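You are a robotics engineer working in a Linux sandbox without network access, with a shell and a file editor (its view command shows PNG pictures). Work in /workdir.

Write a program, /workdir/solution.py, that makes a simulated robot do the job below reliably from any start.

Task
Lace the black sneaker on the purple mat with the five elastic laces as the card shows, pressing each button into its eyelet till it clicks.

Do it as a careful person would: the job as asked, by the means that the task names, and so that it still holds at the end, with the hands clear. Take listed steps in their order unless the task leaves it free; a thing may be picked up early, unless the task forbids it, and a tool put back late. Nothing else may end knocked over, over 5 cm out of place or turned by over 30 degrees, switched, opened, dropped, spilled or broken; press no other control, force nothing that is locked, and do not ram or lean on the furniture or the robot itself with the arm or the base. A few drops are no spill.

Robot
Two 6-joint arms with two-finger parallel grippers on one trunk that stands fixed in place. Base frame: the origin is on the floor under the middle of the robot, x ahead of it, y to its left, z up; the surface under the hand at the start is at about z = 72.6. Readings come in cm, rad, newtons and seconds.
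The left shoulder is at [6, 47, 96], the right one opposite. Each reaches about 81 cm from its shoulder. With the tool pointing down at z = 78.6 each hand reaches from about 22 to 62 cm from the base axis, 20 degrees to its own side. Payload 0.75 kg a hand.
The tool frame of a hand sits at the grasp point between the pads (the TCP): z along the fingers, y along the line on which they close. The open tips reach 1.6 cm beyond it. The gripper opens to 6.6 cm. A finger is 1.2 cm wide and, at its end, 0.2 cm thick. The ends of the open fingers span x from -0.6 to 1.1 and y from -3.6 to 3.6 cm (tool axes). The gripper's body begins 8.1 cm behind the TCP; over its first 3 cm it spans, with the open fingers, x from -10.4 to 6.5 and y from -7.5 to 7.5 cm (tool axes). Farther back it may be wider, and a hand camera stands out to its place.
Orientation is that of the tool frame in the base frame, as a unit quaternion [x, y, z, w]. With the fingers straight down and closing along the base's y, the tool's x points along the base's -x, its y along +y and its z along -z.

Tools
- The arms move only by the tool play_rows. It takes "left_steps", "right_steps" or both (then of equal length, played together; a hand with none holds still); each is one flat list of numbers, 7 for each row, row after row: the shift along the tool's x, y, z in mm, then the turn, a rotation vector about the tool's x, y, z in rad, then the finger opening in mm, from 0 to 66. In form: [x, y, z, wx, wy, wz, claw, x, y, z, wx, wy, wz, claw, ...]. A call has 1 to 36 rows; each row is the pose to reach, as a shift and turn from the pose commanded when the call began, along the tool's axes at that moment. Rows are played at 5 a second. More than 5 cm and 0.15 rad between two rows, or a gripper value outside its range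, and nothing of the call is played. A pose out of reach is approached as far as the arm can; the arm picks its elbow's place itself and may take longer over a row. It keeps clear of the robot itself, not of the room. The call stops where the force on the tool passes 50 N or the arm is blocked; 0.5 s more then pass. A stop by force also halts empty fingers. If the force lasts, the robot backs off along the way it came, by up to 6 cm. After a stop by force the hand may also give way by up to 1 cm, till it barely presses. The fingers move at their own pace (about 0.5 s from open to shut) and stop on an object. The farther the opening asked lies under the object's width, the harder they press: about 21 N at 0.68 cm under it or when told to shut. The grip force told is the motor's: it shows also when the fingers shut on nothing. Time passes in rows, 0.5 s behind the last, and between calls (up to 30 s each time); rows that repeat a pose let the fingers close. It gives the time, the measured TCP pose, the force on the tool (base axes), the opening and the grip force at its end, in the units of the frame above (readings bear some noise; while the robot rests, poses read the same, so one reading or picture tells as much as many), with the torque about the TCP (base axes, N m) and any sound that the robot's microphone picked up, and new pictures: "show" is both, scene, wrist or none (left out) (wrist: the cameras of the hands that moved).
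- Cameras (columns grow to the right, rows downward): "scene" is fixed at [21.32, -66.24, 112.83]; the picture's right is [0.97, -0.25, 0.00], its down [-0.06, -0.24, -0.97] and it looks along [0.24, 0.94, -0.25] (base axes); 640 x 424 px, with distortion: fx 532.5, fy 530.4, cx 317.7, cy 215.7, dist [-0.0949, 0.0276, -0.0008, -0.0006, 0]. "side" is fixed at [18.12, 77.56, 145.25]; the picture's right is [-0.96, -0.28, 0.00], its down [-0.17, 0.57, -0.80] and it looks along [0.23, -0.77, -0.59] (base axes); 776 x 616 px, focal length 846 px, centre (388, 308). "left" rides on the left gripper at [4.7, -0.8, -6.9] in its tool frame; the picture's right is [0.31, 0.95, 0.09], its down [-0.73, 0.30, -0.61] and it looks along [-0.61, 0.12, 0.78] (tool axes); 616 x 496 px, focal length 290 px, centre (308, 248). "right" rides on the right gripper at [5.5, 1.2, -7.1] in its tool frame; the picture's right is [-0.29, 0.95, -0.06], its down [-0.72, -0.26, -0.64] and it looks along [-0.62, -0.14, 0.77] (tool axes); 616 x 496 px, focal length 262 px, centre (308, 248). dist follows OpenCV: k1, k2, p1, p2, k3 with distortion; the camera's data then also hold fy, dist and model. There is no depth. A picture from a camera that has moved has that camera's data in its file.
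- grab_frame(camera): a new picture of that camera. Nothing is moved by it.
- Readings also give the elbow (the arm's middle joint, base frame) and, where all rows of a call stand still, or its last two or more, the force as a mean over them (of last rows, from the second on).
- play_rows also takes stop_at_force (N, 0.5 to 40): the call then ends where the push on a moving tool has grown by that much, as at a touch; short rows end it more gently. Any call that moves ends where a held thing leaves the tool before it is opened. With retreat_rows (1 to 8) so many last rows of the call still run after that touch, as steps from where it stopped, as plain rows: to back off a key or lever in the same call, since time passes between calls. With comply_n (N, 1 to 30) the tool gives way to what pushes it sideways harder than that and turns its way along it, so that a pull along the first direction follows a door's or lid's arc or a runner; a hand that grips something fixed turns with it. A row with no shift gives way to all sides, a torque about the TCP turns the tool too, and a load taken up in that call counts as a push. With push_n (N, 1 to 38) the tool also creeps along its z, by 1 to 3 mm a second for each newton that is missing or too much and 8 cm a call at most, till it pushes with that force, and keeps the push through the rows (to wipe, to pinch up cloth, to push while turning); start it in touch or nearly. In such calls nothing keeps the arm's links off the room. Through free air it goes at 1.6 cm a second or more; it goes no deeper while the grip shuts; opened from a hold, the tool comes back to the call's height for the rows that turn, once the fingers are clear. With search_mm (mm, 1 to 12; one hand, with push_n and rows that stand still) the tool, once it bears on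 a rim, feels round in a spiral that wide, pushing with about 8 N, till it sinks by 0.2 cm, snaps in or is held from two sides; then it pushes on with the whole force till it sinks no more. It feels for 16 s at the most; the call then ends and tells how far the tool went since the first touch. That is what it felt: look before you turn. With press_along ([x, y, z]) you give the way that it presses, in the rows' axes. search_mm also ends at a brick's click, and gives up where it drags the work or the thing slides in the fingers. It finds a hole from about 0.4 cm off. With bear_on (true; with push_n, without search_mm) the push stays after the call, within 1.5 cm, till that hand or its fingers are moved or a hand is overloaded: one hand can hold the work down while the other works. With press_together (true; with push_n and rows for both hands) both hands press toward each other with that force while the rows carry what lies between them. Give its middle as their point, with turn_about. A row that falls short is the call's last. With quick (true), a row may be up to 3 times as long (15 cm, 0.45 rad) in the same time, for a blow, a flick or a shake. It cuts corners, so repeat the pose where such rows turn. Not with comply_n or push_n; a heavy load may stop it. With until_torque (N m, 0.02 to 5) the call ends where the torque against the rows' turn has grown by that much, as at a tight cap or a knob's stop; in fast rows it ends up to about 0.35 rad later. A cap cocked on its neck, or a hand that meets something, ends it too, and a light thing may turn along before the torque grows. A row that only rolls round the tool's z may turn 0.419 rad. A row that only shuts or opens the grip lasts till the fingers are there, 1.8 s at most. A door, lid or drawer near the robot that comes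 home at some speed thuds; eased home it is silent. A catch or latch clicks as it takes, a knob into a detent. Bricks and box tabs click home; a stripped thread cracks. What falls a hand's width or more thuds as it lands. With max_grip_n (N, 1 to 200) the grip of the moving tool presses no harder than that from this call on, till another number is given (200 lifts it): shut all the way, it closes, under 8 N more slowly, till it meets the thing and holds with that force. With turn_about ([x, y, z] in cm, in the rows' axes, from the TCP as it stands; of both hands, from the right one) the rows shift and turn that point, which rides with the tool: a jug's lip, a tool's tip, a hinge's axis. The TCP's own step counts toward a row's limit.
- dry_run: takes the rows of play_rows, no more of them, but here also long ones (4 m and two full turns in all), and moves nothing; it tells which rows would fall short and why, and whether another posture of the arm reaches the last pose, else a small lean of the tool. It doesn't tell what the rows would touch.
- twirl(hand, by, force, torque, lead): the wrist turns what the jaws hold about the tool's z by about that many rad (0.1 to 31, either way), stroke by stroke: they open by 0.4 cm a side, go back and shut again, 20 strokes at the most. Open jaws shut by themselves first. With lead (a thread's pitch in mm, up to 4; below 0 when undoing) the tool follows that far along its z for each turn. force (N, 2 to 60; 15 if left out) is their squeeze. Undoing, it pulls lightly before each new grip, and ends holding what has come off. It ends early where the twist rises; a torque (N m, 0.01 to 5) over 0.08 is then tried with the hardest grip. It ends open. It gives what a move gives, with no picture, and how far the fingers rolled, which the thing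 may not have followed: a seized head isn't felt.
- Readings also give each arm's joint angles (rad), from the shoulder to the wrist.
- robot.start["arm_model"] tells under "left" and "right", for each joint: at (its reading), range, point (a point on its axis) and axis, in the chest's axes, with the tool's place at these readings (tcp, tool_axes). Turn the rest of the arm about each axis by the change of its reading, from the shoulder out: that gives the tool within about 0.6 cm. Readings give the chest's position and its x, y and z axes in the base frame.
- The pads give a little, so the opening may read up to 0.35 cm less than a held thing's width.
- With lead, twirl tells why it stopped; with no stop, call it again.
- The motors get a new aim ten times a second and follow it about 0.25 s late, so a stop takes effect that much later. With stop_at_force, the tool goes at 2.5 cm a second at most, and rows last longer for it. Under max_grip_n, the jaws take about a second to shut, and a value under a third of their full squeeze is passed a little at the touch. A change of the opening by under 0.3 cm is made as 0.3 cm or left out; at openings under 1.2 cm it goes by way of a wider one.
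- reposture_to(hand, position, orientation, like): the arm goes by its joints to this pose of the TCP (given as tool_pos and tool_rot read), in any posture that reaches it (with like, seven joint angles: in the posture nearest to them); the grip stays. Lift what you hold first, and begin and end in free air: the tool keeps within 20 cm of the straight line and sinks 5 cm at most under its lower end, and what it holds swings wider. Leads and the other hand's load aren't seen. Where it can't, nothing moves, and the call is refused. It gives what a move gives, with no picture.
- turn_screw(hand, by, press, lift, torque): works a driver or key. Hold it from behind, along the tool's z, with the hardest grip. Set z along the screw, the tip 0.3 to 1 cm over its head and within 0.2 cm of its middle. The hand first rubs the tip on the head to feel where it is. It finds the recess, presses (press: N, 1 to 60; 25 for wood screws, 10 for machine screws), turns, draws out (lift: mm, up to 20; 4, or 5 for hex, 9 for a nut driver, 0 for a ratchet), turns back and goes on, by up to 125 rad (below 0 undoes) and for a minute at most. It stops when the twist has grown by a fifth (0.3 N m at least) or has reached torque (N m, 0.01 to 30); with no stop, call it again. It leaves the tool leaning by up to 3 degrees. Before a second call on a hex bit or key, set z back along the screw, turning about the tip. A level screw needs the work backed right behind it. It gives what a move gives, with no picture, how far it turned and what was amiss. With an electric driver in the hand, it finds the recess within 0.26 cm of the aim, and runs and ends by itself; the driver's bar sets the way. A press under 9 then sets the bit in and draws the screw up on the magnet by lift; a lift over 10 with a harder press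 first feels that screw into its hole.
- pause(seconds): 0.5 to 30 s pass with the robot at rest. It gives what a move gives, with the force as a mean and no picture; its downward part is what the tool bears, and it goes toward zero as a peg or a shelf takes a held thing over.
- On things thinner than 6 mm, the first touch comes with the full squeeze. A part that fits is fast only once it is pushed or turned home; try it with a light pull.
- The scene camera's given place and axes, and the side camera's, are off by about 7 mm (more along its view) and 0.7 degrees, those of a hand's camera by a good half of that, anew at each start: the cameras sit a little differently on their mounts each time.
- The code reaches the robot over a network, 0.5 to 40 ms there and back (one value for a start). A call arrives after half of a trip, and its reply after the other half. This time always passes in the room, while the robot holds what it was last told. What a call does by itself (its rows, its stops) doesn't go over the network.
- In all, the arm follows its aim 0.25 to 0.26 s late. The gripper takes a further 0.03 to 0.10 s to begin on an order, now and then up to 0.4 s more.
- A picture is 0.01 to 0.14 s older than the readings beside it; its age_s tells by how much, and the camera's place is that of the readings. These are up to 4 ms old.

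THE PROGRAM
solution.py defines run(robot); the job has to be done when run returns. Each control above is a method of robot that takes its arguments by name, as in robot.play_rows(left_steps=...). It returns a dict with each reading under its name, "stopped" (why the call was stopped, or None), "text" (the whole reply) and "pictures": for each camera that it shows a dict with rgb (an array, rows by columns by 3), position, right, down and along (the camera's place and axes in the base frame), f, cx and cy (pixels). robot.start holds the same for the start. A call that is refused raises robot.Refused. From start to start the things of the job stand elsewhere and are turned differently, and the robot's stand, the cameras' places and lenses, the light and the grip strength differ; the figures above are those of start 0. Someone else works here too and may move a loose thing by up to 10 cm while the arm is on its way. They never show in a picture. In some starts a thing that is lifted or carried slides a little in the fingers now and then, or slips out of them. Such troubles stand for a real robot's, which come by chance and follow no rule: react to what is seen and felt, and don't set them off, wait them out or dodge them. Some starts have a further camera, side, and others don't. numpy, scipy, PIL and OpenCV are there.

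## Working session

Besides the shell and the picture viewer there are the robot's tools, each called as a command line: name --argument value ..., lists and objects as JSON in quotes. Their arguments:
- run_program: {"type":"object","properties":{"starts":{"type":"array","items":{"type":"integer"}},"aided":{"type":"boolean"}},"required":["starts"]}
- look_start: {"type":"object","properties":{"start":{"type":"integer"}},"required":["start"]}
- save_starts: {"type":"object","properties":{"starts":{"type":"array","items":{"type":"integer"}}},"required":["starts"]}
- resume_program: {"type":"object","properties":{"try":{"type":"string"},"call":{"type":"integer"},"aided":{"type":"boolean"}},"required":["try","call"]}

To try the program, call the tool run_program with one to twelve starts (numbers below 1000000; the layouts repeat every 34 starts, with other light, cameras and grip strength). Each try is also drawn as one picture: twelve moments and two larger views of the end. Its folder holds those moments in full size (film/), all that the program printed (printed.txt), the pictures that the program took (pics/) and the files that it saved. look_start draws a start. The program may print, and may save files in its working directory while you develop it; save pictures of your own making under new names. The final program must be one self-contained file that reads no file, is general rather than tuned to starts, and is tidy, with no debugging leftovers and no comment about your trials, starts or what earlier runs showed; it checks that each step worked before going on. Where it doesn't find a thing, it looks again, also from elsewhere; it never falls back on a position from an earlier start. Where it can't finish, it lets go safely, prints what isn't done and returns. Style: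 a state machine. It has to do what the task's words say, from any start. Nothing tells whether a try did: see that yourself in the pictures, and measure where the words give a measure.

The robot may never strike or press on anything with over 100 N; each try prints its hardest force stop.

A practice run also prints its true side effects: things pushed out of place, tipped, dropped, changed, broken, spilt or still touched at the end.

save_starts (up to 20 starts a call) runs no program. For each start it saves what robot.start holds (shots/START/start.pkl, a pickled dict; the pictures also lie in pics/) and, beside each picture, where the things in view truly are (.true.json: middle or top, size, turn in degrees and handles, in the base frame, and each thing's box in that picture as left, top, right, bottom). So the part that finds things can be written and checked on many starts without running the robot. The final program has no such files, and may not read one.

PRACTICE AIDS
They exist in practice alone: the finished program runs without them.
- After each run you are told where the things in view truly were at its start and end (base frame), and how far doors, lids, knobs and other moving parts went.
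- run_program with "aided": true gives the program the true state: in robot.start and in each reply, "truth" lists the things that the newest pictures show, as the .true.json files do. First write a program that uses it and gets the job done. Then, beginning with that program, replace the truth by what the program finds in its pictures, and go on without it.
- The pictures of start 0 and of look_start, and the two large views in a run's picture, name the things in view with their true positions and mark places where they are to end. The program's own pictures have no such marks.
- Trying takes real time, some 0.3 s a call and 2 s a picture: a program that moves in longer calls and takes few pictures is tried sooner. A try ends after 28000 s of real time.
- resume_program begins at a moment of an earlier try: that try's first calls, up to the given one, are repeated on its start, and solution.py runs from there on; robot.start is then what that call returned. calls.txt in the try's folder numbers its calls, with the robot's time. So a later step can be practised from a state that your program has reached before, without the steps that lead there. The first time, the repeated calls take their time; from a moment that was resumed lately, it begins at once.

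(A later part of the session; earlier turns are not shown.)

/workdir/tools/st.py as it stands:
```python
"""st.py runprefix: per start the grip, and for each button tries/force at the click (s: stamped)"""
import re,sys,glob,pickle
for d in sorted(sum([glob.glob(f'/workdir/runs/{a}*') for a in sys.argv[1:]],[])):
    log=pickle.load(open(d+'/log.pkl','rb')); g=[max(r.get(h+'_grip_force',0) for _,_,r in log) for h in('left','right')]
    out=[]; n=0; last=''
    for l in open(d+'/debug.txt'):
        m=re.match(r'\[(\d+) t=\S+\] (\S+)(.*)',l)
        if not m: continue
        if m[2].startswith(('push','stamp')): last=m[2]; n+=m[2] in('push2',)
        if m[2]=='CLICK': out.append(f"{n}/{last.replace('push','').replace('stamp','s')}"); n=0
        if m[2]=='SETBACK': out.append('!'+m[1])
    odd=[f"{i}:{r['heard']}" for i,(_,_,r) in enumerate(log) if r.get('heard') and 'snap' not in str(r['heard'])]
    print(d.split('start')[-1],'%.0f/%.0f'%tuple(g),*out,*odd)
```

run_program --starts '[204,205,206,207,208,209,210,211,212,213,226,229]'

```text
start 204: the program ran to its end; ended at 539 s after 239 calls; force stops 0; side effects: none; picture: runs/035_start204/film.png
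truly, at the start (base frame, cm): white elastic lace middle [51.5, 21.3, 74.7]; white lace button middle [51.2, 23.3, 74.5], turned -80.0 degrees; white lace button middle [51.9, 19.2, 74.5], turned -80.0 degrees; orange elastic lace middle [44.6, 20.1, 74.7]; orange lace button middle [44.2, 22.6, 74.5], turned -80.0 degrees; orange lace button middle [45.1, 17.6, 74.5], turned -80.0 degrees; orange elastic lace middle [55.0, 21.9, 74.7]; orange lace button middle [54.6, 24.4, 74.5], turned -80.0 degrees; orange lace button middle [55.4, 19.3, 74.5], turned -80.0 degrees; blue elastic lace middle [58.4, 22.4, 74.7]; blue lace button middle [58.0, 25.1, 74.5], turned -80.0 degrees; blue lace button middle [58.9, 19.8, 74.5], turned -80.0 degrees; blue elastic lace middle [48.1, 20.7, 74.7]; blue lace button middle [47.6, 23.4, 74.5], turned -80.0 degrees; blue lace button middle [48.5, 18.0, 74.5], turned -80.0 degrees; lace block middle [51.5, 21.3, 73.4], turned -80.0 degrees
truly, at the end (base frame, cm): white elastic lace middle [39.5, 2.0, 80.2]; white lace button middle [39.5, 4.0, 80.2], turned -79.0 degrees; white lace button middle [39.7, -0.1, 80.1], turned 43.0 degrees; orange elastic lace middle [42.4, 2.2, 81.0]; orange lace button middle [43.2, 4.5, 81.2], turned -86.0 degrees; orange lace button middle [41.6, -0.2, 80.6], turned -3.0 degrees; orange elastic lace middle [42.3, 2.0, 81.2]; orange lace button middle [41.3, 4.3, 80.6], turned -73.0 degrees; orange lace button middle [43.4, -0.3, 81.2], turned -25.0 degrees; blue elastic lace middle [46.0, 2.1, 82.2]; blue lace button middle [45.1, 4.7, 81.7], turned -34.0 degrees; blue lace button middle [47.2, -0.3, 82.1], turned 29.0 degrees; blue elastic lace middle [46.1, 2.3, 82.0]; blue lace button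 middle [47.1, 4.9, 82.2], turned -40.0 degrees; blue lace button middle [45.2, -0.3, 81.7], turned 74.0 degrees; yellow duster middle [39.8, -23.3, 72.7], its own corners [[54.4, -34.3, 72.7], [51.0, -8.8, 72.7], [25.3, -12.3, 72.7], [28.9, -37.7, 72.7]], 99% lying open
All ten buttons have clicked and are seen in their eyelets.

start 205: the program ran to its end; ended at 622 s after 322 calls; force stops 0; side effects: none; picture: runs/035_start205/film.png
truly, at the start (base frame, cm): white elastic lace middle [51.6, 9.8, 74.2]; white lace button middle [51.9, 11.9, 74.0], turned -99.0 degrees; white lace button middle [51.3, 7.8, 74.0], turned -99.0 degrees; orange elastic lace middle [44.7, 10.9, 74.2]; orange lace button middle [45.0, 13.4, 74.0], turned -99.0 degrees; orange lace button middle [44.3, 8.4, 74.0], turned -99.0 degrees; orange elastic lace middle [55.0, 9.3, 74.2]; orange lace button middle [55.4, 11.8, 74.0], turned -99.0 degrees; orange lace button middle [54.7, 6.8, 74.0], turned -99.0 degrees; blue elastic lace middle [58.5, 8.8, 74.2]; blue lace button middle [58.9, 11.5, 74.0], turned -99.0 degrees; blue lace button middle [58.1, 6.1, 74.0], turned -99.0 degrees; blue elastic lace middle [48.1, 10.4, 74.2]; blue lace button middle [48.5, 13.0, 74.0], turned -99.0 degrees; blue lace button middle [47.7, 7.7, 74.0], turned -99.0 degrees; lasted sneaker middle [41.0, -5.9, 77.5], turned 174.0 degrees
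truly, at the end (base frame, cm): white elastic lace middle [35.5, -6.0, 79.6]; white lace button middle [35.8, -4.0, 79.6], turned -83.0 degrees; white lace button middle [35.4, -8.0, 79.6], turned 18.0 degrees; orange elastic lace middle [38.4, -6.2, 80.6]; orange lace button middle [39.6, -4.0, 80.7], turned -103.0 degrees; orange lace button middle [37.3, -8.5, 80.2], turned -7.0 degrees; orange elastic lace middle [38.3, -6.4, 80.7]; orange lace button middle [37.7, -4.0, 80.2], turned -84.0 degrees; orange lace button middle [39.1, -8.8, 80.7], turned -1.0 degrees; blue elastic lace middle [42.1, -6.8, 81.7]; blue lace button middle [41.5, -4.1, 81.3], turned -49.0 degrees; blue lace button middle [42.9, -9.3, 81.6], turned 32.0 degrees; blue elastic lace middle [42.2, -6.6, 81.6]; blue lace button middle [43.5, -4.2, 81.7], turned -44.0 degrees; blue lace button middle [40.9, -9.0, 81.2], turned 69.0 degrees; yellow duster middle [32.4, -30.6, 72.2], its own corners [[44.2, -44.6, 72.2], [46.4, -18.9, 72.2], [20.6, -16.7, 72.2], [18.5, -42.3, 72.2]], 99% lying open
All ten buttons have clicked and are seen in their eyelets.

start 206: the program ran to its end; ended at 538 s after 245 calls; force stops 0; side effects: none; picture: runs/035_start206/film.png
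truly, at the start (base frame, cm): white elastic lace middle [46.5, 1.8, 74.5]; white lace button middle [46.8, 3.9, 74.3], turned -99.0 degrees; white lace button middle [46.1, -0.3, 74.3], turned -99.0 degrees; orange elastic lace middle [39.5, 2.9, 74.5]; orange lace button middle [39.9, 5.4, 74.3], turned -99.0 degrees; orange lace button middle [39.2, 0.4, 74.3], turned -99.0 degrees; orange elastic lace middle [49.9, 1.2, 74.5]; orange lace button middle [50.3, 3.8, 74.3], turned -99.0 degrees; orange lace button middle [49.5, -1.3, 74.3], turned -99.0 degrees; blue elastic lace middle [53.4, 0.7, 74.4]; blue lace button middle [53.8, 3.4, 74.3], turned -99.0 degrees; blue lace button middle [53.0, -2.0, 74.3], turned -99.0 degrees; blue elastic lace middle [43.0, 2.3, 74.4]; blue lace button middle [43.4, 5.0, 74.3], turned -99.0 degrees; blue lace button middle [42.6, -0.4, 74.3], turned -99.0 degrees; lasted sneaker middle [41.8, -15.8, 77.7], turned 177.0 degrees
truly, at the end (base frame, cm): white elastic lace middle [36.5, -16.1, 80.0]; white lace button middle [36.6, -14.1, 79.9], turned -114.0 degrees; white lace button middle [36.5, -18.1, 79.9], turned -61.0 degrees; orange elastic lace middle [39.3, -16.1, 80.8]; orange lace button middle [40.4, -13.8, 81.0], turned -114.0 degrees; orange lace button middle [38.4, -18.4, 80.4], turned -108.0 degrees; orange elastic lace middle [39.3, -16.3, 81.0]; orange lace button middle [38.4, -13.9, 80.4], turned -112.0 degrees; orange lace button middle [40.2, -18.6, 80.9], turned -73.0 degrees; blue elastic lace middle [43.1, -16.4, 82.0]; blue lace button middle [42.2, -13.8, 81.5], turned -77.0 degrees; blue lace button middle [44.0, -18.9, 81.9], turned -27.0 degrees; blue elastic lace middle [43.1, -16.2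, 81.8]; blue lace button middle [44.2, -13.7, 81.9], turned -84.0 degrees; blue lace button middle [42.0, -18.7, 81.4], turned -2.0 degrees; lasted sneaker middle [42.1, -16.3, 77.7], turned 178.0 degrees
All ten buttons have clicked and are seen in their eyelets.

start 207: the program ran to its end; ended at 627 s after 302 calls; force stops 0; side effects: none; picture: runs/035_start207/film.png
truly, at the start (base frame, cm): white elastic lace middle [51.1, 1.4, 75.2]; white lace button middle [51.2, 3.5, 75.0], turned -92.0 degrees; white lace button middle [51.0, -0.7, 75.0], turned -92.0 degrees; orange elastic lace middle [44.1, 1.7, 75.2]; orange lace button middle [44.2, 4.2, 75.0], turned -92.0 degrees; orange lace button middle [44.0, -0.9, 75.0], turned -92.0 degrees; orange elastic lace middle [54.6, 1.3, 75.2]; orange lace button middle [54.7, 3.8, 75.0], turned -92.0 degrees; orange lace button middle [54.5, -1.3, 75.0], turned -92.0 degrees; blue elastic lace middle [58.1, 1.1, 75.1]; blue lace button middle [58.2, 3.8, 75.0], turned -92.0 degrees; blue lace button middle [58.0, -1.6, 75.0], turned -92.0 degrees; blue elastic lace middle [47.6, 1.6, 75.1]; blue lace button middle [47.7, 4.3, 75.0], turned -92.0 degrees; blue lace button middle [47.5, -1.2, 75.0], turned -92.0 degrees; lasted sneaker middle [40.4, -13.3, 78.4], turned 176.0 degrees
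truly, at the end (base frame, cm): white elastic lace middle [35.0, -13.3, 80.7]; white lace button middle [35.1, -11.2, 80.6], turned -84.0 degrees; white lace button middle [35.0, -15.3, 80.6], turned -33.0 degrees; orange elastic lace middle [37.8, -13.3, 81.5]; orange lace button middle [38.9, -11.1, 81.7], turned -84.0 degrees; orange lace button middle [36.8, -15.6, 81.1], turned -37.0 degrees; orange elastic lace middle [37.8, -13.5, 81.7]; orange lace button middle [37.0, -11.1, 81.1], turned -84.0 degrees; orange lace button middle [38.6, -15.9, 81.6], turned -29.0 degrees; blue elastic lace middle [41.5, -13.8, 82.7]; blue lace button middle [40.8, -11.2, 82.2], turned -70.0 degrees; blue lace button middle [42.4, -16.3, 82.5], turned 7.0 degrees; blue elastic lace middle [41.6, -13.7, 82.5]; blue lace button middle [42.8, -11.2, 82.6], turned -51.0 degrees; blue lace button middle [40.5, -16.1, 82.2], turned 16.0 degrees; lasted sneaker middle [40.6, -13.6, 78.4], turned 176.0 degrees
All ten buttons have clicked and are seen in their eyelets.

start 208: the program ran to its end; ended at 618 s after 309 calls; force stops 5, the hardest at 60 N; side effects: none; picture: runs/035_start208/film.png
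truly, at the start (base frame, cm): white elastic lace middle [43.5, 18.2, 75.4]; white lace button middle [43.3, 20.3, 75.2], turned -84.0 degrees; white lace button middle [43.7, 16.1, 75.2], turned -84.0 degrees; orange elastic lace middle [36.5, 17.5, 75.4]; orange lace button middle [36.3, 20.0, 75.2], turned -84.0 degrees; orange lace button middle [36.8, 15.0, 75.2], turned -84.0 degrees; orange elastic lace middle [47.0, 18.5, 75.4]; orange lace button middle [46.7, 21.1, 75.2], turned -84.0 degrees; orange lace button middle [47.2, 16.0, 75.2], turned -84.0 degrees; blue elastic lace middle [50.5, 18.9, 75.4]; blue lace button middle [50.2, 21.6, 75.2], turned -84.0 degrees; blue lace button middle [50.7, 16.2, 75.2], turned -84.0 degrees; blue elastic lace middle [40.0, 17.9, 75.4]; blue lace button middle [39.7, 20.6, 75.2], turned -84.0 degrees; blue lace button middle [40.3, 15.1, 75.2], turned -84.0 degrees; lasted sneaker middle [42.4, 1.8, 78.7], turned -171.0 degrees
truly, at the end (base frame, cm): white elastic lace middle [36.4, 1.6, 80.6]; white lace button middle [37.3, 3.5, 80.8], turned -85.0 degrees; white lace button middle [35.4, -0.3, 80.3], turned 118.0 degrees; orange elastic lace middle [40.4, 1.8, 81.8]; orange lace button middle [41.1, 4.2, 81.9], turned -78.0 degrees; orange lace button middle [39.8, -0.6, 81.4], turned 71.0 degrees; orange elastic lace middle [40.3, 1.7, 81.9]; orange lace button middle [39.2, 3.9, 81.4], turned -80.0 degrees; orange lace button middle [41.6, -0.5, 81.9], turned 72.0 degrees; blue elastic lace middle [44.1, 2.1, 82.9]; blue lace button middle [42.9, 4.5, 82.5], turned -49.0 degrees; blue lace button middle [45.4, -0.3, 82.8], turned 102.0 degrees; blue elastic lace middle [44.1, 2.2, 82.8]; blue lace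 button middle [44.9, 4.8, 82.9], turned -46.0 degrees; blue lace button middle [43.4, -0.4, 82.5], turned 102.0 degrees; yellow duster middle [38.1, -24.0, 73.4], its own corners [[52.5, -35.3, 73.5], [49.6, -9.7, 73.5], [23.8, -12.7, 73.5], [26.9, -38.1, 73.5]], 99% lying open
press: the button has shifted in the fingers
press: stopped in row 2 (right hand): the force on the tool passed its limit at 52 N (the readings are from after the stop); the commanded pose is now the measured one
press: stopped in row 2 (right hand): the force on the tool passed its limit at 50 N (the readings are from after the stop); the commanded pose is now the measured one
press: stopped in row 3 (right hand): the force on the tool passed its limit at 50 N (the readings are from after the stop); the commanded pose is now the measured one
press: stopped in row 2 (right hand): the force on the tool passed its limit at 60 N (the readings are from after the stop); the commanded pose is now the measured one
press: stopped in row 5 (right hand): the force on the tool passed its limit at 52 N (the readings are from after the stop); the commanded pose is now the measured one
Not done: the white lace from left eyelet 1 to right eyelet 1, counted from the toe.

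start 209: the program ran to its end; ended at 553 s after 257 calls; force stops 0; side effects: none; picture: runs/035_start209/film.png
truly, at the start (base frame, cm): white elastic lace middle [33.2, 16.0, 74.3]; white lace button middle [32.9, 18.1, 74.1], turned -83.0 degrees; white lace button middle [33.4, 14.0, 74.1], turned -83.0 degrees; orange elastic lace middle [26.2, 15.2, 74.3]; orange lace button middle [25.9, 17.7, 74.1], turned -83.0 degrees; orange lace button middle [26.5, 12.7, 74.1], turned -83.0 degrees; orange elastic lace middle [36.7, 16.5, 74.3]; orange lace button middle [36.4, 19.0, 74.1], turned -83.0 degrees; orange lace button middle [37.0, 13.9, 74.1], turned -83.0 degrees; blue elastic lace middle [40.1, 16.9, 74.2]; blue lace button middle [39.8, 19.6, 74.1], turned -83.0 degrees; blue lace button middle [40.5, 14.2, 74.1], turned -83.0 degrees; blue elastic lace middle [29.7, 15.6, 74.2]; blue lace button middle [29.4, 18.3, 74.1], turned -83.0 degrees; blue lace button middle [30.0, 12.9, 74.1], turned -83.0 degrees; lasted sneaker middle [44.4, -0.4, 77.5], turned -175.0 degrees
truly, at the end (base frame, cm): white elastic lace middle [39.3, -1.5, 79.8]; white lace button middle [39.1, 0.6, 79.7], turned -80.0 degrees; white lace button middle [39.5, -3.5, 79.7], turned 45.0 degrees; orange elastic lace middle [42.1, -1.1, 80.6]; orange lace button middle [42.8, 1.3, 80.8], turned 35.0 degrees; orange lace button middle [41.5, -3.5, 80.2], turned 4.0 degrees; orange elastic lace middle [42.0, -1.3, 80.8]; orange lace button middle [40.9, 1.0, 80.2], turned -84.0 degrees; orange lace button middle [43.2, -3.5, 80.8], turned 7.0 degrees; blue elastic lace middle [45.8, -0.9, 81.8]; blue lace button middle [44.6, 1.6, 81.3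], turned -61.0 degrees; blue lace button middle [47.1, -3.3, 81.7], turned 22.0 degrees; blue elastic lace middle [45.8, -0.7, 81.6]; blue lace button middle [46.6, 1.9, 81.7], turned 57.0 degrees; blue lace button middle [45.1, -3.4, 81.2], turned 93.0 degrees; lace block middle [33.4, 16.5, 73.0], turned -83.0 degrees
All ten buttons have clicked and are seen in their eyelets.

start 210: the program ran to its end; ended at 672 s after 354 calls; force stops 0; side effects: none; picture: runs/035_start210/film.png
truly, at the start (base frame, cm): white elastic lace middle [42.7, 4.6, 74.3]; white lace button middle [42.6, 6.7, 74.0], turned -88.0 degrees; white lace button middle [42.8, 2.5, 74.0], turned -88.0 degrees; orange elastic lace middle [35.7, 4.4, 74.2]; orange lace button middle [35.6, 6.9, 74.0], turned -88.0 degrees; orange lace button middle [35.8, 1.8, 74.0], turned -88.0 degrees; orange elastic lace middle [46.2, 4.7, 74.2]; orange lace button middle [46.1, 7.3, 74.0], turned -88.0 degrees; orange lace button middle [46.3, 2.2, 74.0], turned -88.0 degrees; blue elastic lace middle [49.7, 4.9, 74.2]; blue lace button middle [49.6, 7.6, 74.0], turned -88.0 degrees; blue lace button middle [49.8, 2.2, 74.0], turned -88.0 degrees; blue elastic lace middle [39.2, 4.5, 74.2]; blue lace button middle [39.1, 7.2, 74.0], turned -88.0 degrees; blue lace button middle [39.3, 1.8, 74.0], turned -88.0 degrees; lasted sneaker middle [43.1, -11.4, 77.5], turned -180.0 degrees
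truly, at the end (base frame, cm): white elastic lace middle [37.9, -11.9, 79.7]; white lace button middle [38.0, -9.8, 79.7], turned -101.0 degrees; white lace button middle [38.0, -13.9, 79.6], turned 1.0 degrees; orange elastic lace middle [40.8, -11.8, 80.6]; orange lace button middle [41.8, -9.5, 80.8], turned -86.0 degrees; orange lace button middle [39.9, -14.1, 80.2], turned 9.0 degrees; orange elastic lace middle [40.7, -12.0, 80.8]; orange lace button middle [39.8, -9.6, 80.2], turned -81.0 degrees; orange lace button middle [41.7, -14.3, 80.8], turned -9.0 degrees; blue elastic lace middle [44.5, -12.0, 81.8]; blue lace button middle [43.6, -9.4, 81.3], turned -61.0 degrees; blue lace button middle [45.5, -14.5, 81.7], turned 17.0 degrees; blue elastic lace middle [44.6, -11.8, 81.7]; blue lace button middle [45.6, -9.2, 81.8], turned -46.0 degrees; blue lace button middle [43.6, -14.4, 81.3], turned 58.0 degrees; lasted sneaker middle [43.5, -11.8, 77.5], turned 180.0 degrees
press: the button has shifted in the fingers
All ten buttons have clicked and are seen in their eyelets.

start 211: the program ran to its end; ended at 616 s after 304 calls; force stops 0; side effects: none; picture: runs/035_start211/film.png
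truly, at the start (base frame, cm): white elastic lace middle [42.0, 13.0, 74.8]; white lace button middle [41.8, 15.1, 74.6], turned -85.0 degrees; white lace button middle [42.2, 10.9, 74.6], turned -85.0 degrees; orange elastic lace middle [35.0, 12.4, 74.8]; orange lace button middle [34.8, 15.0, 74.6], turned -85.0 degrees; orange lace button middle [35.2, 9.9, 74.6], turned -85.0 degrees; orange elastic lace middle [45.5, 13.3, 74.8]; orange lace button middle [45.3, 15.8, 74.6], turned -85.0 degrees; orange lace button middle [45.7, 10.7, 74.6], turned -85.0 degrees; blue elastic lace middle [49.0, 13.6, 74.8]; blue lace button middle [48.7, 16.3, 74.6], turned -85.0 degrees; blue lace button middle [49.2, 10.9, 74.6], turned -85.0 degrees; blue elastic lace middle [38.5, 12.7, 74.8]; blue lace button middle [38.3, 15.4, 74.6], turned -85.0 degrees; blue lace button middle [38.7, 10.0, 74.6], turned -85.0 degrees; lasted sneaker middle [42.8, -5.7, 78.1], turned 175.0 degrees
truly, at the end (base frame, cm): white elastic lace middle [37.6, -5.6, 80.2]; white lace button middle [37.8, -3.6, 80.2], turned -79.0 degrees; white lace button middle [37.5, -7.7, 80.2], turned -54.0 degrees; orange elastic lace middle [40.5, -5.7, 81.2]; orange lace button middle [41.6, -3.5, 81.3], turned -92.0 degrees; orange lace button middle [39.4, -8.0, 80.7], turned 17.0 degrees; orange elastic lace middle [40.3, -5.9, 81.3]; orange lace button middle [39.6, -3.5, 80.7], turned -80.0 degrees; orange lace button middle [41.2, -8.3, 81.4], turned 14.0 degrees; blue elastic lace middle [44.1, -6.2, 82.3]; blue lace button middle [43.4, -3.6, 81.9], turned -69.0 degrees; blue lace button middle [45.0, -8.7, 82.2], turned 13.0 degrees; blue elastic lace middle [44.2, -6.1, 82.2];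 blue lace button middle [45.4, -3.6, 82.3], turned -66.0 degrees; blue lace button middle [43.0, -8.5, 81.8], turned 60.0 degrees; yellow duster middle [34.9, -28.8, 72.8], its own corners [[47.3, -42.2, 72.8], [48.4, -16.5, 72.8], [22.5, -15.5, 72.8], [21.6, -41.1, 72.8]], 99% lying open
All ten buttons have clicked and are seen in their eyelets.

start 212: the program ran to its end; ended at 671 s after 333 calls; force stops 0; side effects: none; picture: runs/035_start212/film.png
truly, at the start (base frame, cm): white elastic lace middle [35.2, 12.4, 74.9]; white lace button middle [35.0, 14.5, 74.7], turned -85.0 degrees; white lace button middle [35.4, 10.3, 74.7], turned -85.0 degrees; orange elastic lace middle [28.2, 11.8, 74.9]; orange lace button middle [28.0, 14.3, 74.7], turned -85.0 degrees; orange lace button middle [28.4, 9.3, 74.7], turned -85.0 degrees; orange elastic lace middle [38.7, 12.7, 74.9]; orange lace button middle [38.4, 15.3, 74.7], turned -85.0 degrees; orange lace button middle [38.9, 10.2, 74.7], turned -85.0 degrees; blue elastic lace middle [42.1, 13.0, 74.9]; blue lace button middle [41.9, 15.7, 74.7], turned -85.0 degrees; blue lace button middle [42.4, 10.3, 74.7], turned -85.0 degrees; blue elastic lace middle [31.7, 12.1, 74.9]; blue lace button middle [31.4, 14.8, 74.7], turned -85.0 degrees; blue lace button middle [31.9, 9.4, 74.7], turned -85.0 degrees; lasted sneaker middle [41.7, -4.6, 78.2], turned 175.0 degrees
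truly, at the end (base frame, cm): white elastic lace middle [37.2, -5.4, 80.5]; white lace button middle [37.4, -3.4, 80.4], turned -83.0 degrees; white lace button middle [37.1, -7.5, 80.3], turned 59.0 degrees; orange elastic lace middle [40.1, -5.5, 81.3]; orange lace button middle [41.2, -3.3, 81.5], turned 9.0 degrees; orange lace button middle [39.1, -7.8, 80.9], turned -17.0 degrees; orange elastic lace middle [40.0, -5.7, 81.5]; orange lace button middle [39.2, -3.3, 80.9], turned -90.0 degrees; orange lace button middle [40.8, -8.1, 81.4], turned 171.0 degrees; blue elastic lace middle [43.7, -6.0, 82.5]; blue lace button middle [43.0, -3.3, 82.0], turned -62.0 degrees; blue lace button middle [44.6, -8.5, 82.3], turned 49.0 degrees; blue elastic lace middle [43.9, -5.8, 82.4]; blue lace button middle [45.0, -3.3, 82.4], turned -70.0 degrees; blue lace button middle [42.7, -8.3, 82.0], turned 86.0 degrees; yellow duster middle [33.9, -29.1, 72.9], its own corners [[46.5, -42.4, 73.0], [47.3, -16.6, 72.9], [21.4, -15.8, 72.9], [20.7, -41.5, 72.9]], 99% lying open
All ten buttons have clicked and are seen in their eyelets.

start 213: the program ran to its end; ended at 549 s after 244 calls; force stops 0; side effects: none; picture: runs/035_start213/film.png
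truly, at the start (base frame, cm): white elastic lace middle [41.6, 13.3, 74.2]; white lace button middle [41.2, 15.4, 74.0], turned -79.0 degrees; white lace button middle [42.0, 11.3, 74.0], turned -79.0 degrees; orange elastic lace middle [34.7, 12.1, 74.2]; orange lace button middle [34.2, 14.6, 74.0], turned -79.0 degrees; orange lace button middle [35.2, 9.5, 74.0], turned -79.0 degrees; orange elastic lace middle [45.0, 14.0, 74.2]; orange lace button middle [44.6, 16.5, 74.0], turned -79.0 degrees; orange lace button middle [45.5, 11.5, 74.0], turned -79.0 degrees; blue elastic lace middle [48.5, 14.6, 74.2]; blue lace button middle [48.0, 17.3, 74.0], turned -79.0 degrees; blue lace button middle [49.0, 11.9, 74.0], turned -79.0 degrees; blue elastic lace middle [38.1, 12.7, 74.2]; blue lace button middle [37.7, 15.4, 74.0], turned -79.0 degrees; blue lace button middle [38.6, 10.0, 74.0], turned -79.0 degrees; lasted sneaker middle [42.7, -3.8, 77.4], turned -180.0 degrees
truly, at the end (base frame, cm): white elastic lace middle [37.3, -4.1, 79.7]; white lace button middle [37.3, -2.1, 79.6], turned -78.0 degrees; white lace button middle [37.4, -6.1, 79.6], turned 59.0 degrees; orange elastic lace middle [40.2, -4.0, 80.5]; orange lace button middle [41.1, -1.7, 80.7], turned -73.0 degrees; orange lace button middle [39.3, -6.3, 80.1], turned 63.0 degrees; orange elastic lace middle [40.1, -4.2, 80.7]; orange lace button middle [39.2, -1.8, 80.1], turned -77.0 degrees; orange lace button middle [41.1, -6.5, 80.6], turned 37.0 degrees; blue elastic lace middle [43.9, -4.2, 81.7]; blue lace button middle [43.0, -1.6, 81.2], turned -56.0 degrees; blue lace button middle [44.9, -6.7, 81.6], turned 63.0 degrees; blue elastic lace middle [43.9, -4.0, 81.5];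 blue lace button middle [44.9, -1.5, 81.6], turned -44.0 degrees; blue lace button middle [42.9, -6.5, 81.2], turned 108.0 degrees; yellow duster middle [38.2, -27.9, 72.2], its own corners [[51.7, -40.2, 72.2], [50.7, -14.5, 72.2], [24.8, -15.6, 72.2], [26.0, -41.2, 72.2]], 99% lying open
All ten buttons have clicked and are seen in their eyelets.

start 226: the program ran to its end; ended at 594 s after 276 calls; force stops 0; side effects: none; picture: runs/035_start226/film.png
truly, at the start (base frame, cm): white elastic lace middle [36.1, 11.1, 75.9]; white lace button middle [36.4, 13.1, 75.6], turned -99.0 degrees; white lace button middle [35.8, 9.0, 75.6], turned -99.0 degrees; orange elastic lace middle [29.2, 12.1, 75.8]; orange lace button middle [29.6, 14.7, 75.6], turned -99.0 degrees; orange lace button middle [28.8, 9.6, 75.6], turned -99.0 degrees; orange elastic lace middle [39.5, 10.5, 75.8]; orange lace button middle [39.9, 13.0, 75.6], turned -99.0 degrees; orange lace button middle [39.1, 8.0, 75.6], turned -99.0 degrees; blue elastic lace middle [43.0, 10.0, 75.8]; blue lace button middle [43.4, 12.7, 75.6], turned -99.0 degrees; blue lace button middle [42.6, 7.3, 75.6], turned -99.0 degrees; blue elastic lace middle [32.6, 11.6, 75.8]; blue lace button middle [33.0, 14.3, 75.6], turned -99.0 degrees; blue lace button middle [32.2, 8.9, 75.6], turned -99.0 degrees; lasted sneaker middle [43.5, -7.3, 79.1], turned 176.0 degrees
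truly, at the end (base frame, cm): white elastic lace middle [38.2, -7.3, 81.3]; white lace button middle [38.3, -5.3, 81.3], turned 43.0 degrees; white lace button middle [38.1, -9.4, 81.2], turned 117.0 degrees; orange elastic lace middle [41.0, -7.4, 82.2]; orange lace button middle [42.1, -5.1, 82.4], turned -1.0 degrees; orange lace button middle [40.0, -9.7, 81.8], turned 54.0 degrees; orange elastic lace middle [40.9, -7.6, 82.4]; orange lace button middle [40.2, -5.2, 81.8], turned -90.0 degrees; orange lace button middle [41.8, -9.9, 82.3], turned 20.0 degrees; blue elastic lace middle [44.7, -7.8, 83.4]; blue lace button middle [44.0, -5.2, 82.9], turned -78.0 degrees; blue lace button middle [45.6, -10.3, 83.2], turned 59.0 degrees; blue elastic lace middle [44.8, -7.7, 83.2]; blue lace button middle [45.9, -5.2, 83.3], turned -67.0 degrees; blue lace button middle [43.6, -10.1, 82.8], turned 107.0 degrees; yellow duster middle [32.8, -30.7, 73.9], its own corners [[44.7, -44.5, 73.9], [46.8, -18.9, 73.9], [20.9, -16.8, 73.9], [19.0, -42.4, 73.9]], 99% lying open
All ten buttons have clicked and are seen in their eyelets.

start 229: the program ran to its end; ended at 584 s after 281 calls; force stops 0; side effects: none; picture: runs/035_start229/film.png
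truly, at the start (base frame, cm): white elastic lace middle [42.1, 15.9, 75.3]; white lace button middle [41.7, 18.0, 75.1], turned -80.0 degrees; white lace button middle [42.5, 13.8, 75.1], turned -80.0 degrees; orange elastic lace middle [35.2, 14.7, 75.3]; orange lace button middle [34.7, 17.2, 75.1], turned -80.0 degrees; orange lace button middle [35.7, 12.1, 75.1], turned -80.0 degrees; orange elastic lace middle [45.5, 16.5, 75.3]; orange lace button middle [45.1, 19.0, 75.1], turned -80.0 degrees; orange lace button middle [46.0, 14.0, 75.1], turned -80.0 degrees; blue elastic lace middle [49.0, 17.1, 75.3]; blue lace button middle [48.5, 19.8, 75.1], turned -80.0 degrees; blue lace button middle [49.5, 14.5, 75.1], turned -80.0 degrees; blue elastic lace middle [38.6, 15.3, 75.3]; blue lace button middle [38.2, 18.0, 75.1], turned -80.0 degrees; blue lace button middle [39.1, 12.6, 75.1], turned -80.0 degrees; lasted sneaker middle [42.3, 0.5, 78.6], turned -170.0 degrees
truly, at the end (base frame, cm): white elastic lace middle [39.1, -1.8, 80.8]; white lace button middle [38.8, 0.3, 80.7], turned -70.0 degrees; white lace button middle [39.5, -3.8, 80.7], turned 30.0 degrees; orange elastic lace middle [41.9, -1.1, 81.6]; orange lace button middle [42.5, 1.3, 81.8], turned -78.0 degrees; orange lace button middle [41.5, -3.6, 81.2], turned 23.0 degrees; orange elastic lace middle [41.9, -1.3, 81.8]; orange lace button middle [40.6, 0.8, 81.2], turned -67.0 degrees; orange lace button middle [43.3, -3.4, 81.8], turned 30.0 degrees; blue elastic lace middle [45.6, -0.6, 82.8]; blue lace button middle [44.3, 1.7, 82.4], turned -55.0 degrees; blue lace button middle [47.1, -2.9, 82.7], turned 45.0 degrees; blue elastic lace middle [45.6, -0.5, 82.7]; blue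 lace button middle [46.2, 2.2, 82.8], turned -55.0 degrees; blue lace button middle [45.1, -3.2, 82.3], turned 77.0 degrees; yellow duster middle [42.2, -23.8, 73.3], its own corners [[57.4, -34.0, 73.4], [52.6, -8.7, 73.3], [27.1, -13.5, 73.3], [32.1, -38.7, 73.3]], 99% lying open
All ten buttons have clicked and are seen in their eyelets.
```

```bash
cd /workdir && cp -r src old/v035 && python3 tools/st.py 035 && cat tools/d.sh && grep -n "STATE\|SETBACK\|CLICK" runs/035_start208/debug.txt | tail -40
```

```text
204 29/29 1/10 1/14 1/10 1/18 1/10 1/10 1/6 1/10 1/6 1/6
205 32/32 1/18 4/26 1/14 1/18 1/18 3/22 1/18 1/22 1/22 2/18
206 30/30 1/10 1/10 1/10 1/14 1/10 1/14 1/10 1/10 1/38 1/6
207 34/34 1/18 3/6 1/18 2/18 1/14 1/18 1/14 1/14 1/10 1/22
208 34/34 1/10 1/10 1/14 1/10 1/14 1/10 1/18 1/14 1/14 !259 !268 !276 !285 !295 !303
209 25/25 1/14 1/14 1/14 1/18 1/18 1/14 1/14 1/14 1/14 1/14
210 34/34 1/18 1/22 1/14 !115 6/s8 1/26 2/22 1/22 1/14 1/18 1/18
211 24/24 1/18 4/22 1/18 2/26 1/18 1/22 1/22 1/18 1/18 1/18
212 34/34 1/18 3/26 2/26 1/26 1/18 1/22 1/26 2/22 1/22 1/22
213 30/30 1/10 1/18 1/6 1/14 1/10 1/14 1/10 1/10 1/10 1/10
226 34/34 1/14 1/26 1/10 2/18 1/10 1/10 1/14 1/14 1/10 1/10
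229 34/34 1/30 2/30 1/22 1/30 1/30 1/26 1/22 1/26 1/26 1/14
#!/bin/bash
# d.sh run first last [pattern]: debug lines between two calls
awk -v a=$2 -v b=$3 '{n=substr($1,2)+0; if(n>=a&&n<=b)print}' /workdir/runs/$1/debug.txt | grep -E "${4:-\] [a-zA-Z]}" | sed -E 's/ t=[0-9.]*//; s/  +/ /g; s/\[ /[/g; s/ \]/]/g; s/([ [-])0\./\1./g' | cut -c1-${W:-170}
285:[161 t=368.1] STATE carry
302:[164 t=376.4] STATE press
321:[173 t=389.6] CLICK 1 0
322:[173 t=389.6] STATE let_go
323:[177 t=398.3] STATE turn_in
328:[179 t=404.1] STATE press
347:[188 t=417.1] CLICK 7 0
348:[188 t=417.1] STATE let_go
349:[192 t=425.7] STATE choose
350:[192 t=425.7] STATE pick
361:[199 t=439.3] STATE offer
362:[201 t=446.4] STATE catch
373:[210 t=469.5] STATE carry
390:[213 t=478.6] STATE press
407:[221 t=490.5] CLICK 0 0
408:[221 t=490.5] STATE let_go
409:[225 t=499.4] STATE turn_in
414:[227 t=505.9] STATE press
483:[259 t=546.8] SETBACK the button has shifted in the fingers
484:[259 t=546.8] STATE recover
485:[263 t=552.5] STATE turn_in
490:[265 t=556.1] STATE press
495:[268 t=560.2] SETBACK stopped in row 2 (right hand): the force on the tool passed its limit at 52 N (the readings are from after the stop); the commanded pose is now the measured one
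496:[268 t=560.2] STATE recover
497:[272 t=565.5] STATE turn_in
502:[274 t=567.9] STATE press
505:[276 t=570.8] SETBACK stopped in row 2 (right hand): the force on the tool passed its limit at 50 N (the readings are from after the stop); the commanded pose is now the measured one
506:[276 t=570.8] STATE recover
507:[280 t=576.1] STATE turn_in
512:[282 t=578.7] STATE press
517:[285 t=583.0] SETBACK stopped in row 3 (right hand): the force on the tool passed its limit at 50 N (the readings are from after the stop); the commanded pose is now the measured one
518:[285 t=583.0] STATE recover
519:[289 t=588.1] STATE turn_in
524:[291 t=590.8] STATE press
531:[295 t=596.2] SETBACK stopped in row 2 (right hand): the force on the tool passed its limit at 60 N (the readings are from after the stop); the commanded pose is now the measured one
532:[295 t=596.2] STATE recover
533:[299 t=601.5] STATE turn_in
538:[301 t=604.1] STATE press
541:[303 t=607.4] SETBACK stopped in row 5 (right hand): the force on the tool passed its limit at 52 N (the readings are from after the stop); the commanded pose is now the measured one
542:[303 t=607.4] STATE give_up
```

View /workdir/runs/035_start208/film.png

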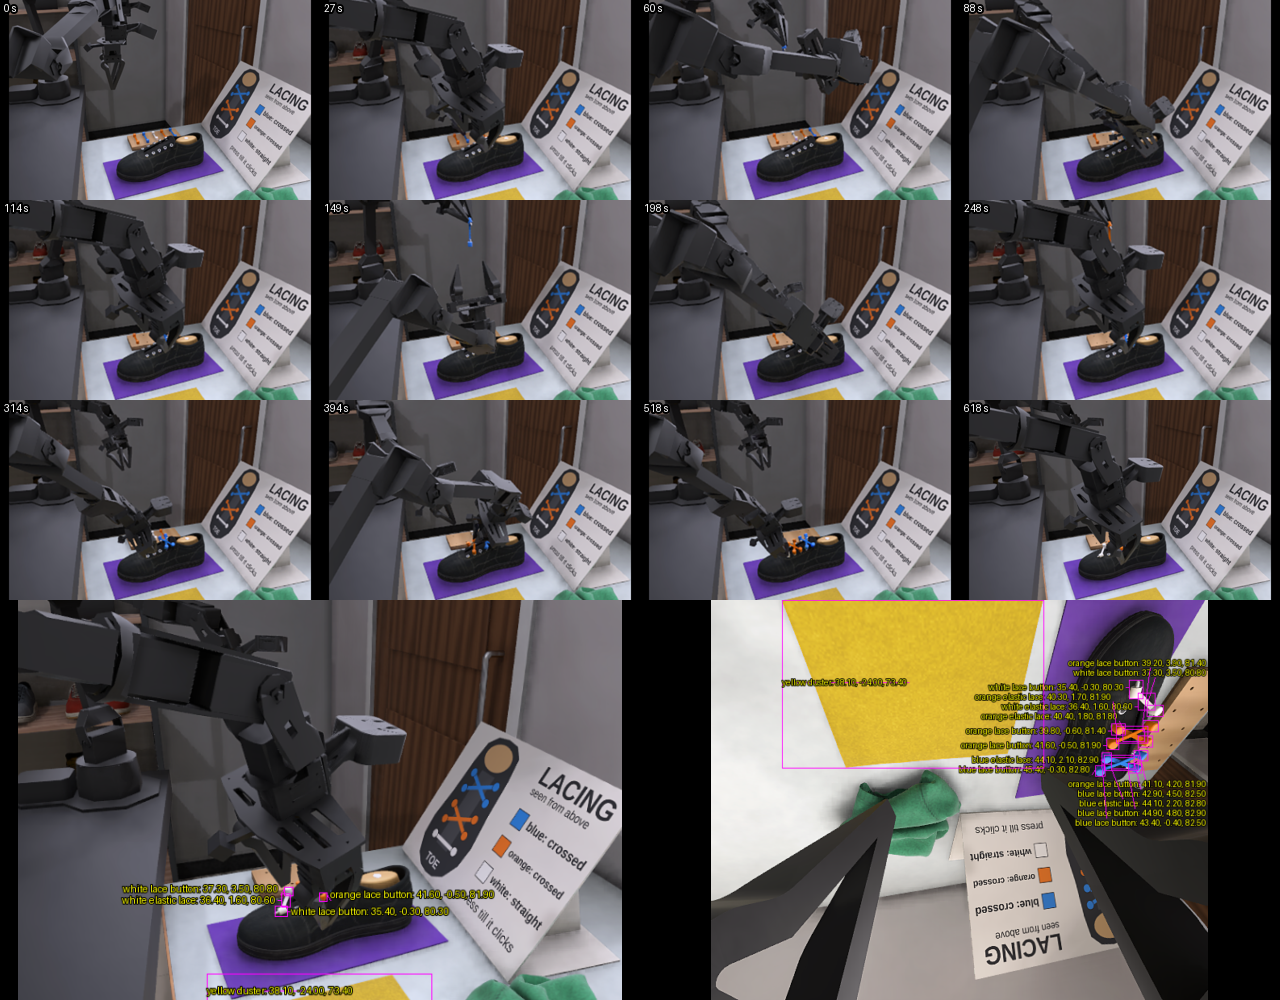

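```bash
cd /workdir && W=200 tools/d.sh 035_start208 201 304 '.' 
```

```text
[201] STATE catch
[202] hang [.14 -.32 -.51] [1.33 .23 5.25] [1.]
[203] hang [-.08 .06 .28] [.71 .12 2.93] [.94]
[204] hang [.04 -.05 -.06] [.73 -.05 2.12] [.8]
[205] hang [-.07 . .01] [.23 -.03 1.] [.7]
[206] hang [. .04 .03] [.46 .03 1.48] [.75]
[207] hang [-.02 .05 .08] [.3 -. 1.25] [.75]
[208] grasped right .94 [.24 . 1.2] [. 21.52 .]
[208] held right .94 [.24 . 1.2] 21.523 [.69 . 2.34] .405
[208] swing 8.211 8.211 7.676
[209] swing 4.725 4.725 4.361
[210] STATE carry
[210] swing 1.097 2.04 2.515
[211] held left .94 [.46 . 1.2] 21.233 [.9 . 2.34] .602
[211] identify left 4 [-.87 .7 -.38 .03 . .01] [0, 1, 5, 6] [] 2.116 3.046
[211] held right .94 [.22 .04 1.18] 21.523 [.67 .04 2.32] .484
[211] identify right 4 [.88 -.65 -.33 -.05 -.03 -.03] [0, 1, 2, 4, 9] [] 1.957 2.224
[211] swing 2.886 2.771 2.656
[212] held left .94 [.46 . 1.2] 24.098 [.95 . 2.32] .668
[212] follow left [.5 -.27 .05 -.02 -.01 -.] [0, 1, 3, 4, 5, 6, 8] [] 2.562 4.841
[212] held right .94 [.21 .04 1.16] 21.523 [.65 .04 2.3] .631
[212] follow right [.03 -.04 .31 -. .04 .02] [1, 8, 9] [7] .468 2.126
[212] swing 3.371 3.495 3.615
[213] held left .94 [.46 . 1.2] 26.963 [1.01 . 2.29] .692
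[213] follow left [.13 -.27 .17 -. . .] [0, 1, 2, 3, 5, 7, 8] [] 2.492 5.021
[213] held right .94 [.22 .07 1.18] 21.523 [.67 .07 2.32] .667
[213] follow right [-.17 .08 .07 .02 -.02 -.] [0, 1, 5, 6, 9] [] 1.567 2.64
[213] carry [-8. -2. 6.5] [-1.13 .6 1.54 .67 .88 -1.81] [.69 .77 1.32 .91 1.1 .03] 3.63
[213] STATE press
[214] held left .94 [.44 .04 1.18] 26.963 [.99 .04 2.27] .731
[214] shoe left [.02 .09 .05 -.01 . -.] [0, 2, 5] [9]
[215] held left .94 [.46 .04 1.2] 26.963 [1.01 .04 2.29] .692
[215] shoe left [.02 .05 .02 -.01 . -.01] [0, 1, 2, 4, 5] [8]
[216] shoe left [.06 -.07 . . . -.] [0, 2, 5] [3, 9]
[216] touch [-.15 .08] [.01 .05 -.18]
[217] shoe left [-.02 . . . . .] [1, 2, 5] [9]
[217] touch [.05 .08] [.14 .06 -.1]
[218] shoe left [.01 .01 . . . -.] [1, 2, 5] [3, 9]
[218] push2 [-.06 .02 -.05] [-4.1 8.8 3.6] .22 .752
[219] shoe left [-. -. -. . -. .] [0, 1, 2, 5] [8]
[219] push6 [.09 .03 .16] [-3.6 5.1 7.2] .22 .751
[220] shoe left [.01 -.01 -. . . .] [1, 2, 4, 5] [3]
[220] push10 [.05 .04 .36] [-.8 -2.3 10.] .244 .769
[221] shoe left [.08 .01 . . -. .01] [1, 2, 4, 5] [8]
[221] push14 [.09 .04 .54] [-2.9 2.8 15.5] .22 .721
[221] CLICK 0 0
[221] STATE let_go
[225] STATE turn_in
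[226] held right .94 [.21 .07 1.16] 21.523 [.65 .07 2.3] .777
[226] follow right [-.3 .23 -.1 .04 -.01 .02] [0, 1, 2, 5, 7, 9] [8] 1.832 3.842
[227] held right .94 [.21 .07 1.16] 21.523 [.65 .07 2.3] .726
[227] follow right [-.38 -.03 -.16 .01 .01 .01] [1, 2, 5, 6, 7] [] 2.061 3.909
[227] STATE press
[228] held right .94 [.22 .07 1.18] 21.523 [.67 .07 2.32] .657
[228] shoe right [.09 . -.04 . . .] [1, 2, 5, 6, 7] [8]
[229] held right .94 [.22 .04 1.18] 21.523 [.67 .04 2.32] .581
[229] shoe right [.05 -.03 -.01 -. . -.] [1, 2, 5, 6, 7, 9] [8]
[230] shoe right [.01 .02 . . . .] [2, 5, 6, 9] [8]
[230] touch [-.13 -.06] [.19 -.01 -.31]
[231] shoe right [-. -.03 -. -. -. .] [1, 2, 5, 6, 7] [3, 8]
[231] touch [-.12 -.] [.16 .04 -.29]
[232] shoe right [. .01 . -. . -.] [1, 2, 5, 6, 7, 9] [8]
[232] touch [-.14 -.01] [.16 .03 -.3]
[233] shoe right [. .01 . . . .] [1, 2, 6] [3, 8]
[233] touch [.07 -.01] [.32 .03 -.25]
[234] shoe right [.01 . . . . -.] [1, 2, 6, 7] [3, 8]
[234] push2 [.27 .06 -.15] [-8.2 -12.3 8.4] .11 .595
[235] shoe right [. .01 . . . .] [1, 6, 7] [8]
[235] push6 [.38 -.02 .2] [-5.4 -6.6 7.6] .039 .563
[235] shoe right [-.02 -.01 .02 -. . .] [1, 6, 7] [8]
[236] shoe right [-. -.04 .02 -. -. -.] [1, 6, 7, 9] [3, 8]
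[236] lift 1 .047 [-1.4 -4.6 -3.7]
[237] shoe right [-. .01 -. -. . -.] [1, 6, 7, 9] [3, 8]
[237] lift 2.5 .05 [.7 -.6 -3.4]
[238] shoe right [.02 .02 .01 . -. .] [1, 2, 6, 7, 9] [3, 8]
[238] lift 4 .066 [4.2 8.6 -4.9]
[239] shoe right [-.02 .04 .03 . -. -.] [0, 1, 2, 5, 6, 7, 9] [8]
[239] lift 5 .9 [1.1 3. .2]
[239] held right .92 [.22 .04 1.18] 21.523 [.67 .04 2.32] .526
[240] held right .92 [.22 .04 1.18] 27.252 [.78 .04 2.27] .576
[240] shoe right [-.02 -.01 -.07 -. -. -.] [0, 1, 2, 5, 7] [8]
[241] held right .92 [.21 .04 1.16] 27.252 [.76 .04 2.25] .565
[241] shoe right [-.02 -. -.03 -. . .] [1, 2, 5, 6, 7] [3]
[242] shoe right [.03 -.02 -. . -. -.] [1, 2, 5, 6, 7] [3, 8]
[242] touch [.11 .07] [.45 .13 -.33]
[243] shoe right [. .01 -. -. -. .] [1, 2, 6, 7] [3, 8]
[243] touch [.1 .07] [.44 .13 -.33]
[244] shoe right [.02 .03 -. . . -.] [1, 2, 6, 7] [3, 8]
[244] touch [.11 .07] [.43 .13 -.32]
[245] shoe right [. .05 . -. . -.] [1, 2, 5, 6, 7] [3, 8]
[245] touch [.09 .04] [.42 .09 -.32]
[246] shoe right [.02 -.01 . -. . .] [1, 2, 5, 6, 7] [8]
[246] touch [-.29 .07] [-.01 .12 -.28]
[247] shoe right [.05 . .01 . . -.] [1, 2, 5, 6, 7] [8]
[247] touch [-.13 .06] [.11 .09 -.23]
[248] shoe right [-.08 -.01 . -. -. .] [0, 1, 2, 6, 7] [8]
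[248] push2 [-.33 .11 -.11] [-8.1 -12.6 8.] -.292 .414
[248] shoe right [-. . .02 -.01 . -.] [0, 1, 2, 7] []
[249] shoe right [.01 -.01 .05 . . .] [0, 1, 2, 5, 7] [8]
[249] lift 1 .056 [.1 -2.5 -1.4]
[250] shoe right [-.02 .02 -.02 . -. -.] [0, 1, 2, 3, 5, 7] [9]
[250] lift 2.5 .446 [1.3 1.9 .6]
[250] held right .97 [-.34 .04 .55] 27.252 [.22 .04 1.63] .52
[251] held right .97 [-.65 -.07 .18] 21.523 [-.2 -.07 1.32] .694
[251] shoe right [-.05 -.1 .05 -.01 .02 .01] [2] [3, 5]
[252] held right .97 [-.75 -.1 .04] 12.928 [-.48 -.1 1.23] .546
[252] shoe right [.03 -.01 .01 .01 -. .01] [1, 2, 7] [5, 8]
[253] shoe right [.01 .04 . . . .] [2, 7] [5, 8]
[253] touch [-1.35 -.12] [-.23 .02 -.89]
[254] shoe right [.01 .03 -.05 -. -. -.] [2, 7] [5]
[254] touch [-1.4 -.03] [-.3 .1 -.88]
[255] shoe right [-.03 .02 . . . -.] [7] [5]
[255] touch [-1.4 -.02] [-.34 .11 -.84]
[256] shoe right [.01 .02 -.02 .01 -.01 .] [7] [5]
[256] touch [-1.33 -.03] [-.33 .1 -.79]
[257] shoe right [-.07 .01 -. . -. .] [7] [5]
[257] touch [-1.26 -.01] [-.41 .1 -.67]
[258] shoe right [-.03 -. -. . -. .] [7] [5]
[258] touch [-1.22 .02] [-.43 .11 -.63]
[259] shoe right [.06 .05 -.06 . . -.] [1, 7] [5, 9]
[259] touch [-1.21 .01] [-.34 .12 -.69]
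[259] SETBACK the button has shifted in the fingers
[259] STATE recover
[263] STATE turn_in
[264] held right .97 [-.75 -.1 .04] 12.928 [-.48 -.1 1.23] .442
[264] follow right [.15 .13 .13 -. -.01 -.02] [1, 7] [5, 8] .362 3.583
[265] held right .97 [-.89 .11 -.2] 12.928 [-.62 .11 .99] .454
[265] follow right [.07 .01 .07 -. -. -.] [0, 1, 7] [] 1.23 3.703
[265] STATE press
[266] held right .97 [-.96 -.14 -.33] 12.928 [-.69 -.14 .86] .381
[266] shoe right [.05 .01 -.12 .01 -.01 .] [1, 7] []
[267] held right .97 [-1.03 -.03 -.44] 12.928 [-.75 -.03 .75] .334
[267] shoe right [.06 .03 -.16 -.01 .01 -.] [6, 7] []
[268] SETBACK stopped in row 2 (right hand): the force on the tool passed its limit at 52 N (the readings are from after the stop); the commanded pose is now the measured one
[268] STATE recover
[272] STATE turn_in
[273] held right .97 [-1.09 . -.54] 12.928 [-.81 . .64] .262
[273] follow right [-.09 .01 .26 . -. .] [0, 1, 7] [] .765 3.151
[274] held right .97 [-1.09 . -.54] 12.928 [-.81 . .64] .311
[274] follow right [-. -.02 .06 -. .01 .] [0, 1, 6, 7, 9] [] 1.078 2.782
[274] STATE press
[275] held right .97 [-1.2 -.03 -.74] 12.928 [-.92 -.03 .45] .355
[275] shoe right [.11 .07 -.38 -.01 -.01 -.01] [5, 6, 7] [0, 8]
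[276] SETBACK stopped in row 2 (right hand): the force on the tool passed its limit at 50 N (the readings are from after the stop); the commanded pose is now the measured one
[276] STATE recover
[280] STATE turn_in
[281] held right .97 [-1.2 -.03 -.74] 12.928 [-.92 -.03 .45] .321
[281] follow right [-.02 .05 .07 .01 -. -.] [0, 6, 7] [] .863 2.255
[282] held right .97 [-1.43 -.03 -1.18] 10.064 [-1.22 -.03 .02] .308
[282] follow right [-.06 -.06 .28 -.01 .02 .] [0, 6, 9] [] .658 3.292
[282] STATE press
[283] held right .97 [-1.41 -.07 -1.14] 10.064 [-1.2 -.07 .06] .332
[283] shoe right [.08 .07 -.25 .01 -.02 -.01] [0, 7] [9]
[284] held right .97 [-1.41 -.03 -1.14] 10.064 [-1.2 -.03 .06] .321
[284] shoe right [.1 .08 -.12 -. . .] [5, 7] [9]
[285] SETBACK stopped in row 3 (right hand): the force on the tool passed its limit at 50 N (the readings are from after the stop); the commanded pose is now the measured one
[285] STATE recover
[289] STATE turn_in
[290] held right .97 [-1.5 .07 -1.32] 10.064 [-1.28 .07 -.12] .317
[290] follow right [-.03 .07 .13 -.01 .01 -.01] [0, 6, 7] [5, 8] 1.06 2.684
[291] held right .97 [-1.52 -.07 -1.36] 10.064 [-1.31 -.07 -.16] .342
[291] follow right [-.04 -.08 .22 . -. .] [0, 6] [8] .463 2.347
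[291] STATE press
[292] held right .97 [-1.51 -.07 -1.34] 10.064 [-1.3 -.07 -.14] .355
[292] shoe right [.04 .07 -.33 . -.01 -.] [5, 6, 7] []
[293] held right .97 [-1.53 -.03 -1.39] 10.064 [-1.32 -.03 -.18] .364
[293] shoe right [.05 .03 -.1 -. . .] [5, 7] [9]
[294] shoe right [.02 .08 -. . . -.] [5, 7] [9]
[294] touch [-1.05 .22] [.42 .49 -1.24]
[295] SETBACK stopped in row 2 (right hand): the force on the tool passed its limit at 60 N (the readings are from after the stop); the commanded pose is now the measured one
[295] STATE recover
[299] STATE turn_in
[300] held right .97 [-1.55 -.07 -1.43] 10.064 [-1.34 -.07 -.23] .289
[300] follow right [-.08 .04 .18 -.02 .01 -.02] [5, 6, 7] [0] .982 2.852
[301] held right .97 [-1.66 -.17 -1.68] 10.064 [-1.45 -.17 -.48] .348
[301] follow right [.04 .01 -.02 -.02 . -.] [6, 9] [8] .355 1.89
[301] STATE press
[302] held right .97 [-1.86 -.14 -2.12] 10.064 [-1.64 -.14 -.91] .394
[302] shoe right [.04 .04 -.14 -.02 -. -.01] [0, 5, 9] []
[303] SETBACK stopped in row 5 (right hand): the force on the tool passed its limit at 52 N (the readings are from after the stop); the commanded pose is now the measured one
[303] STATE give_up
```

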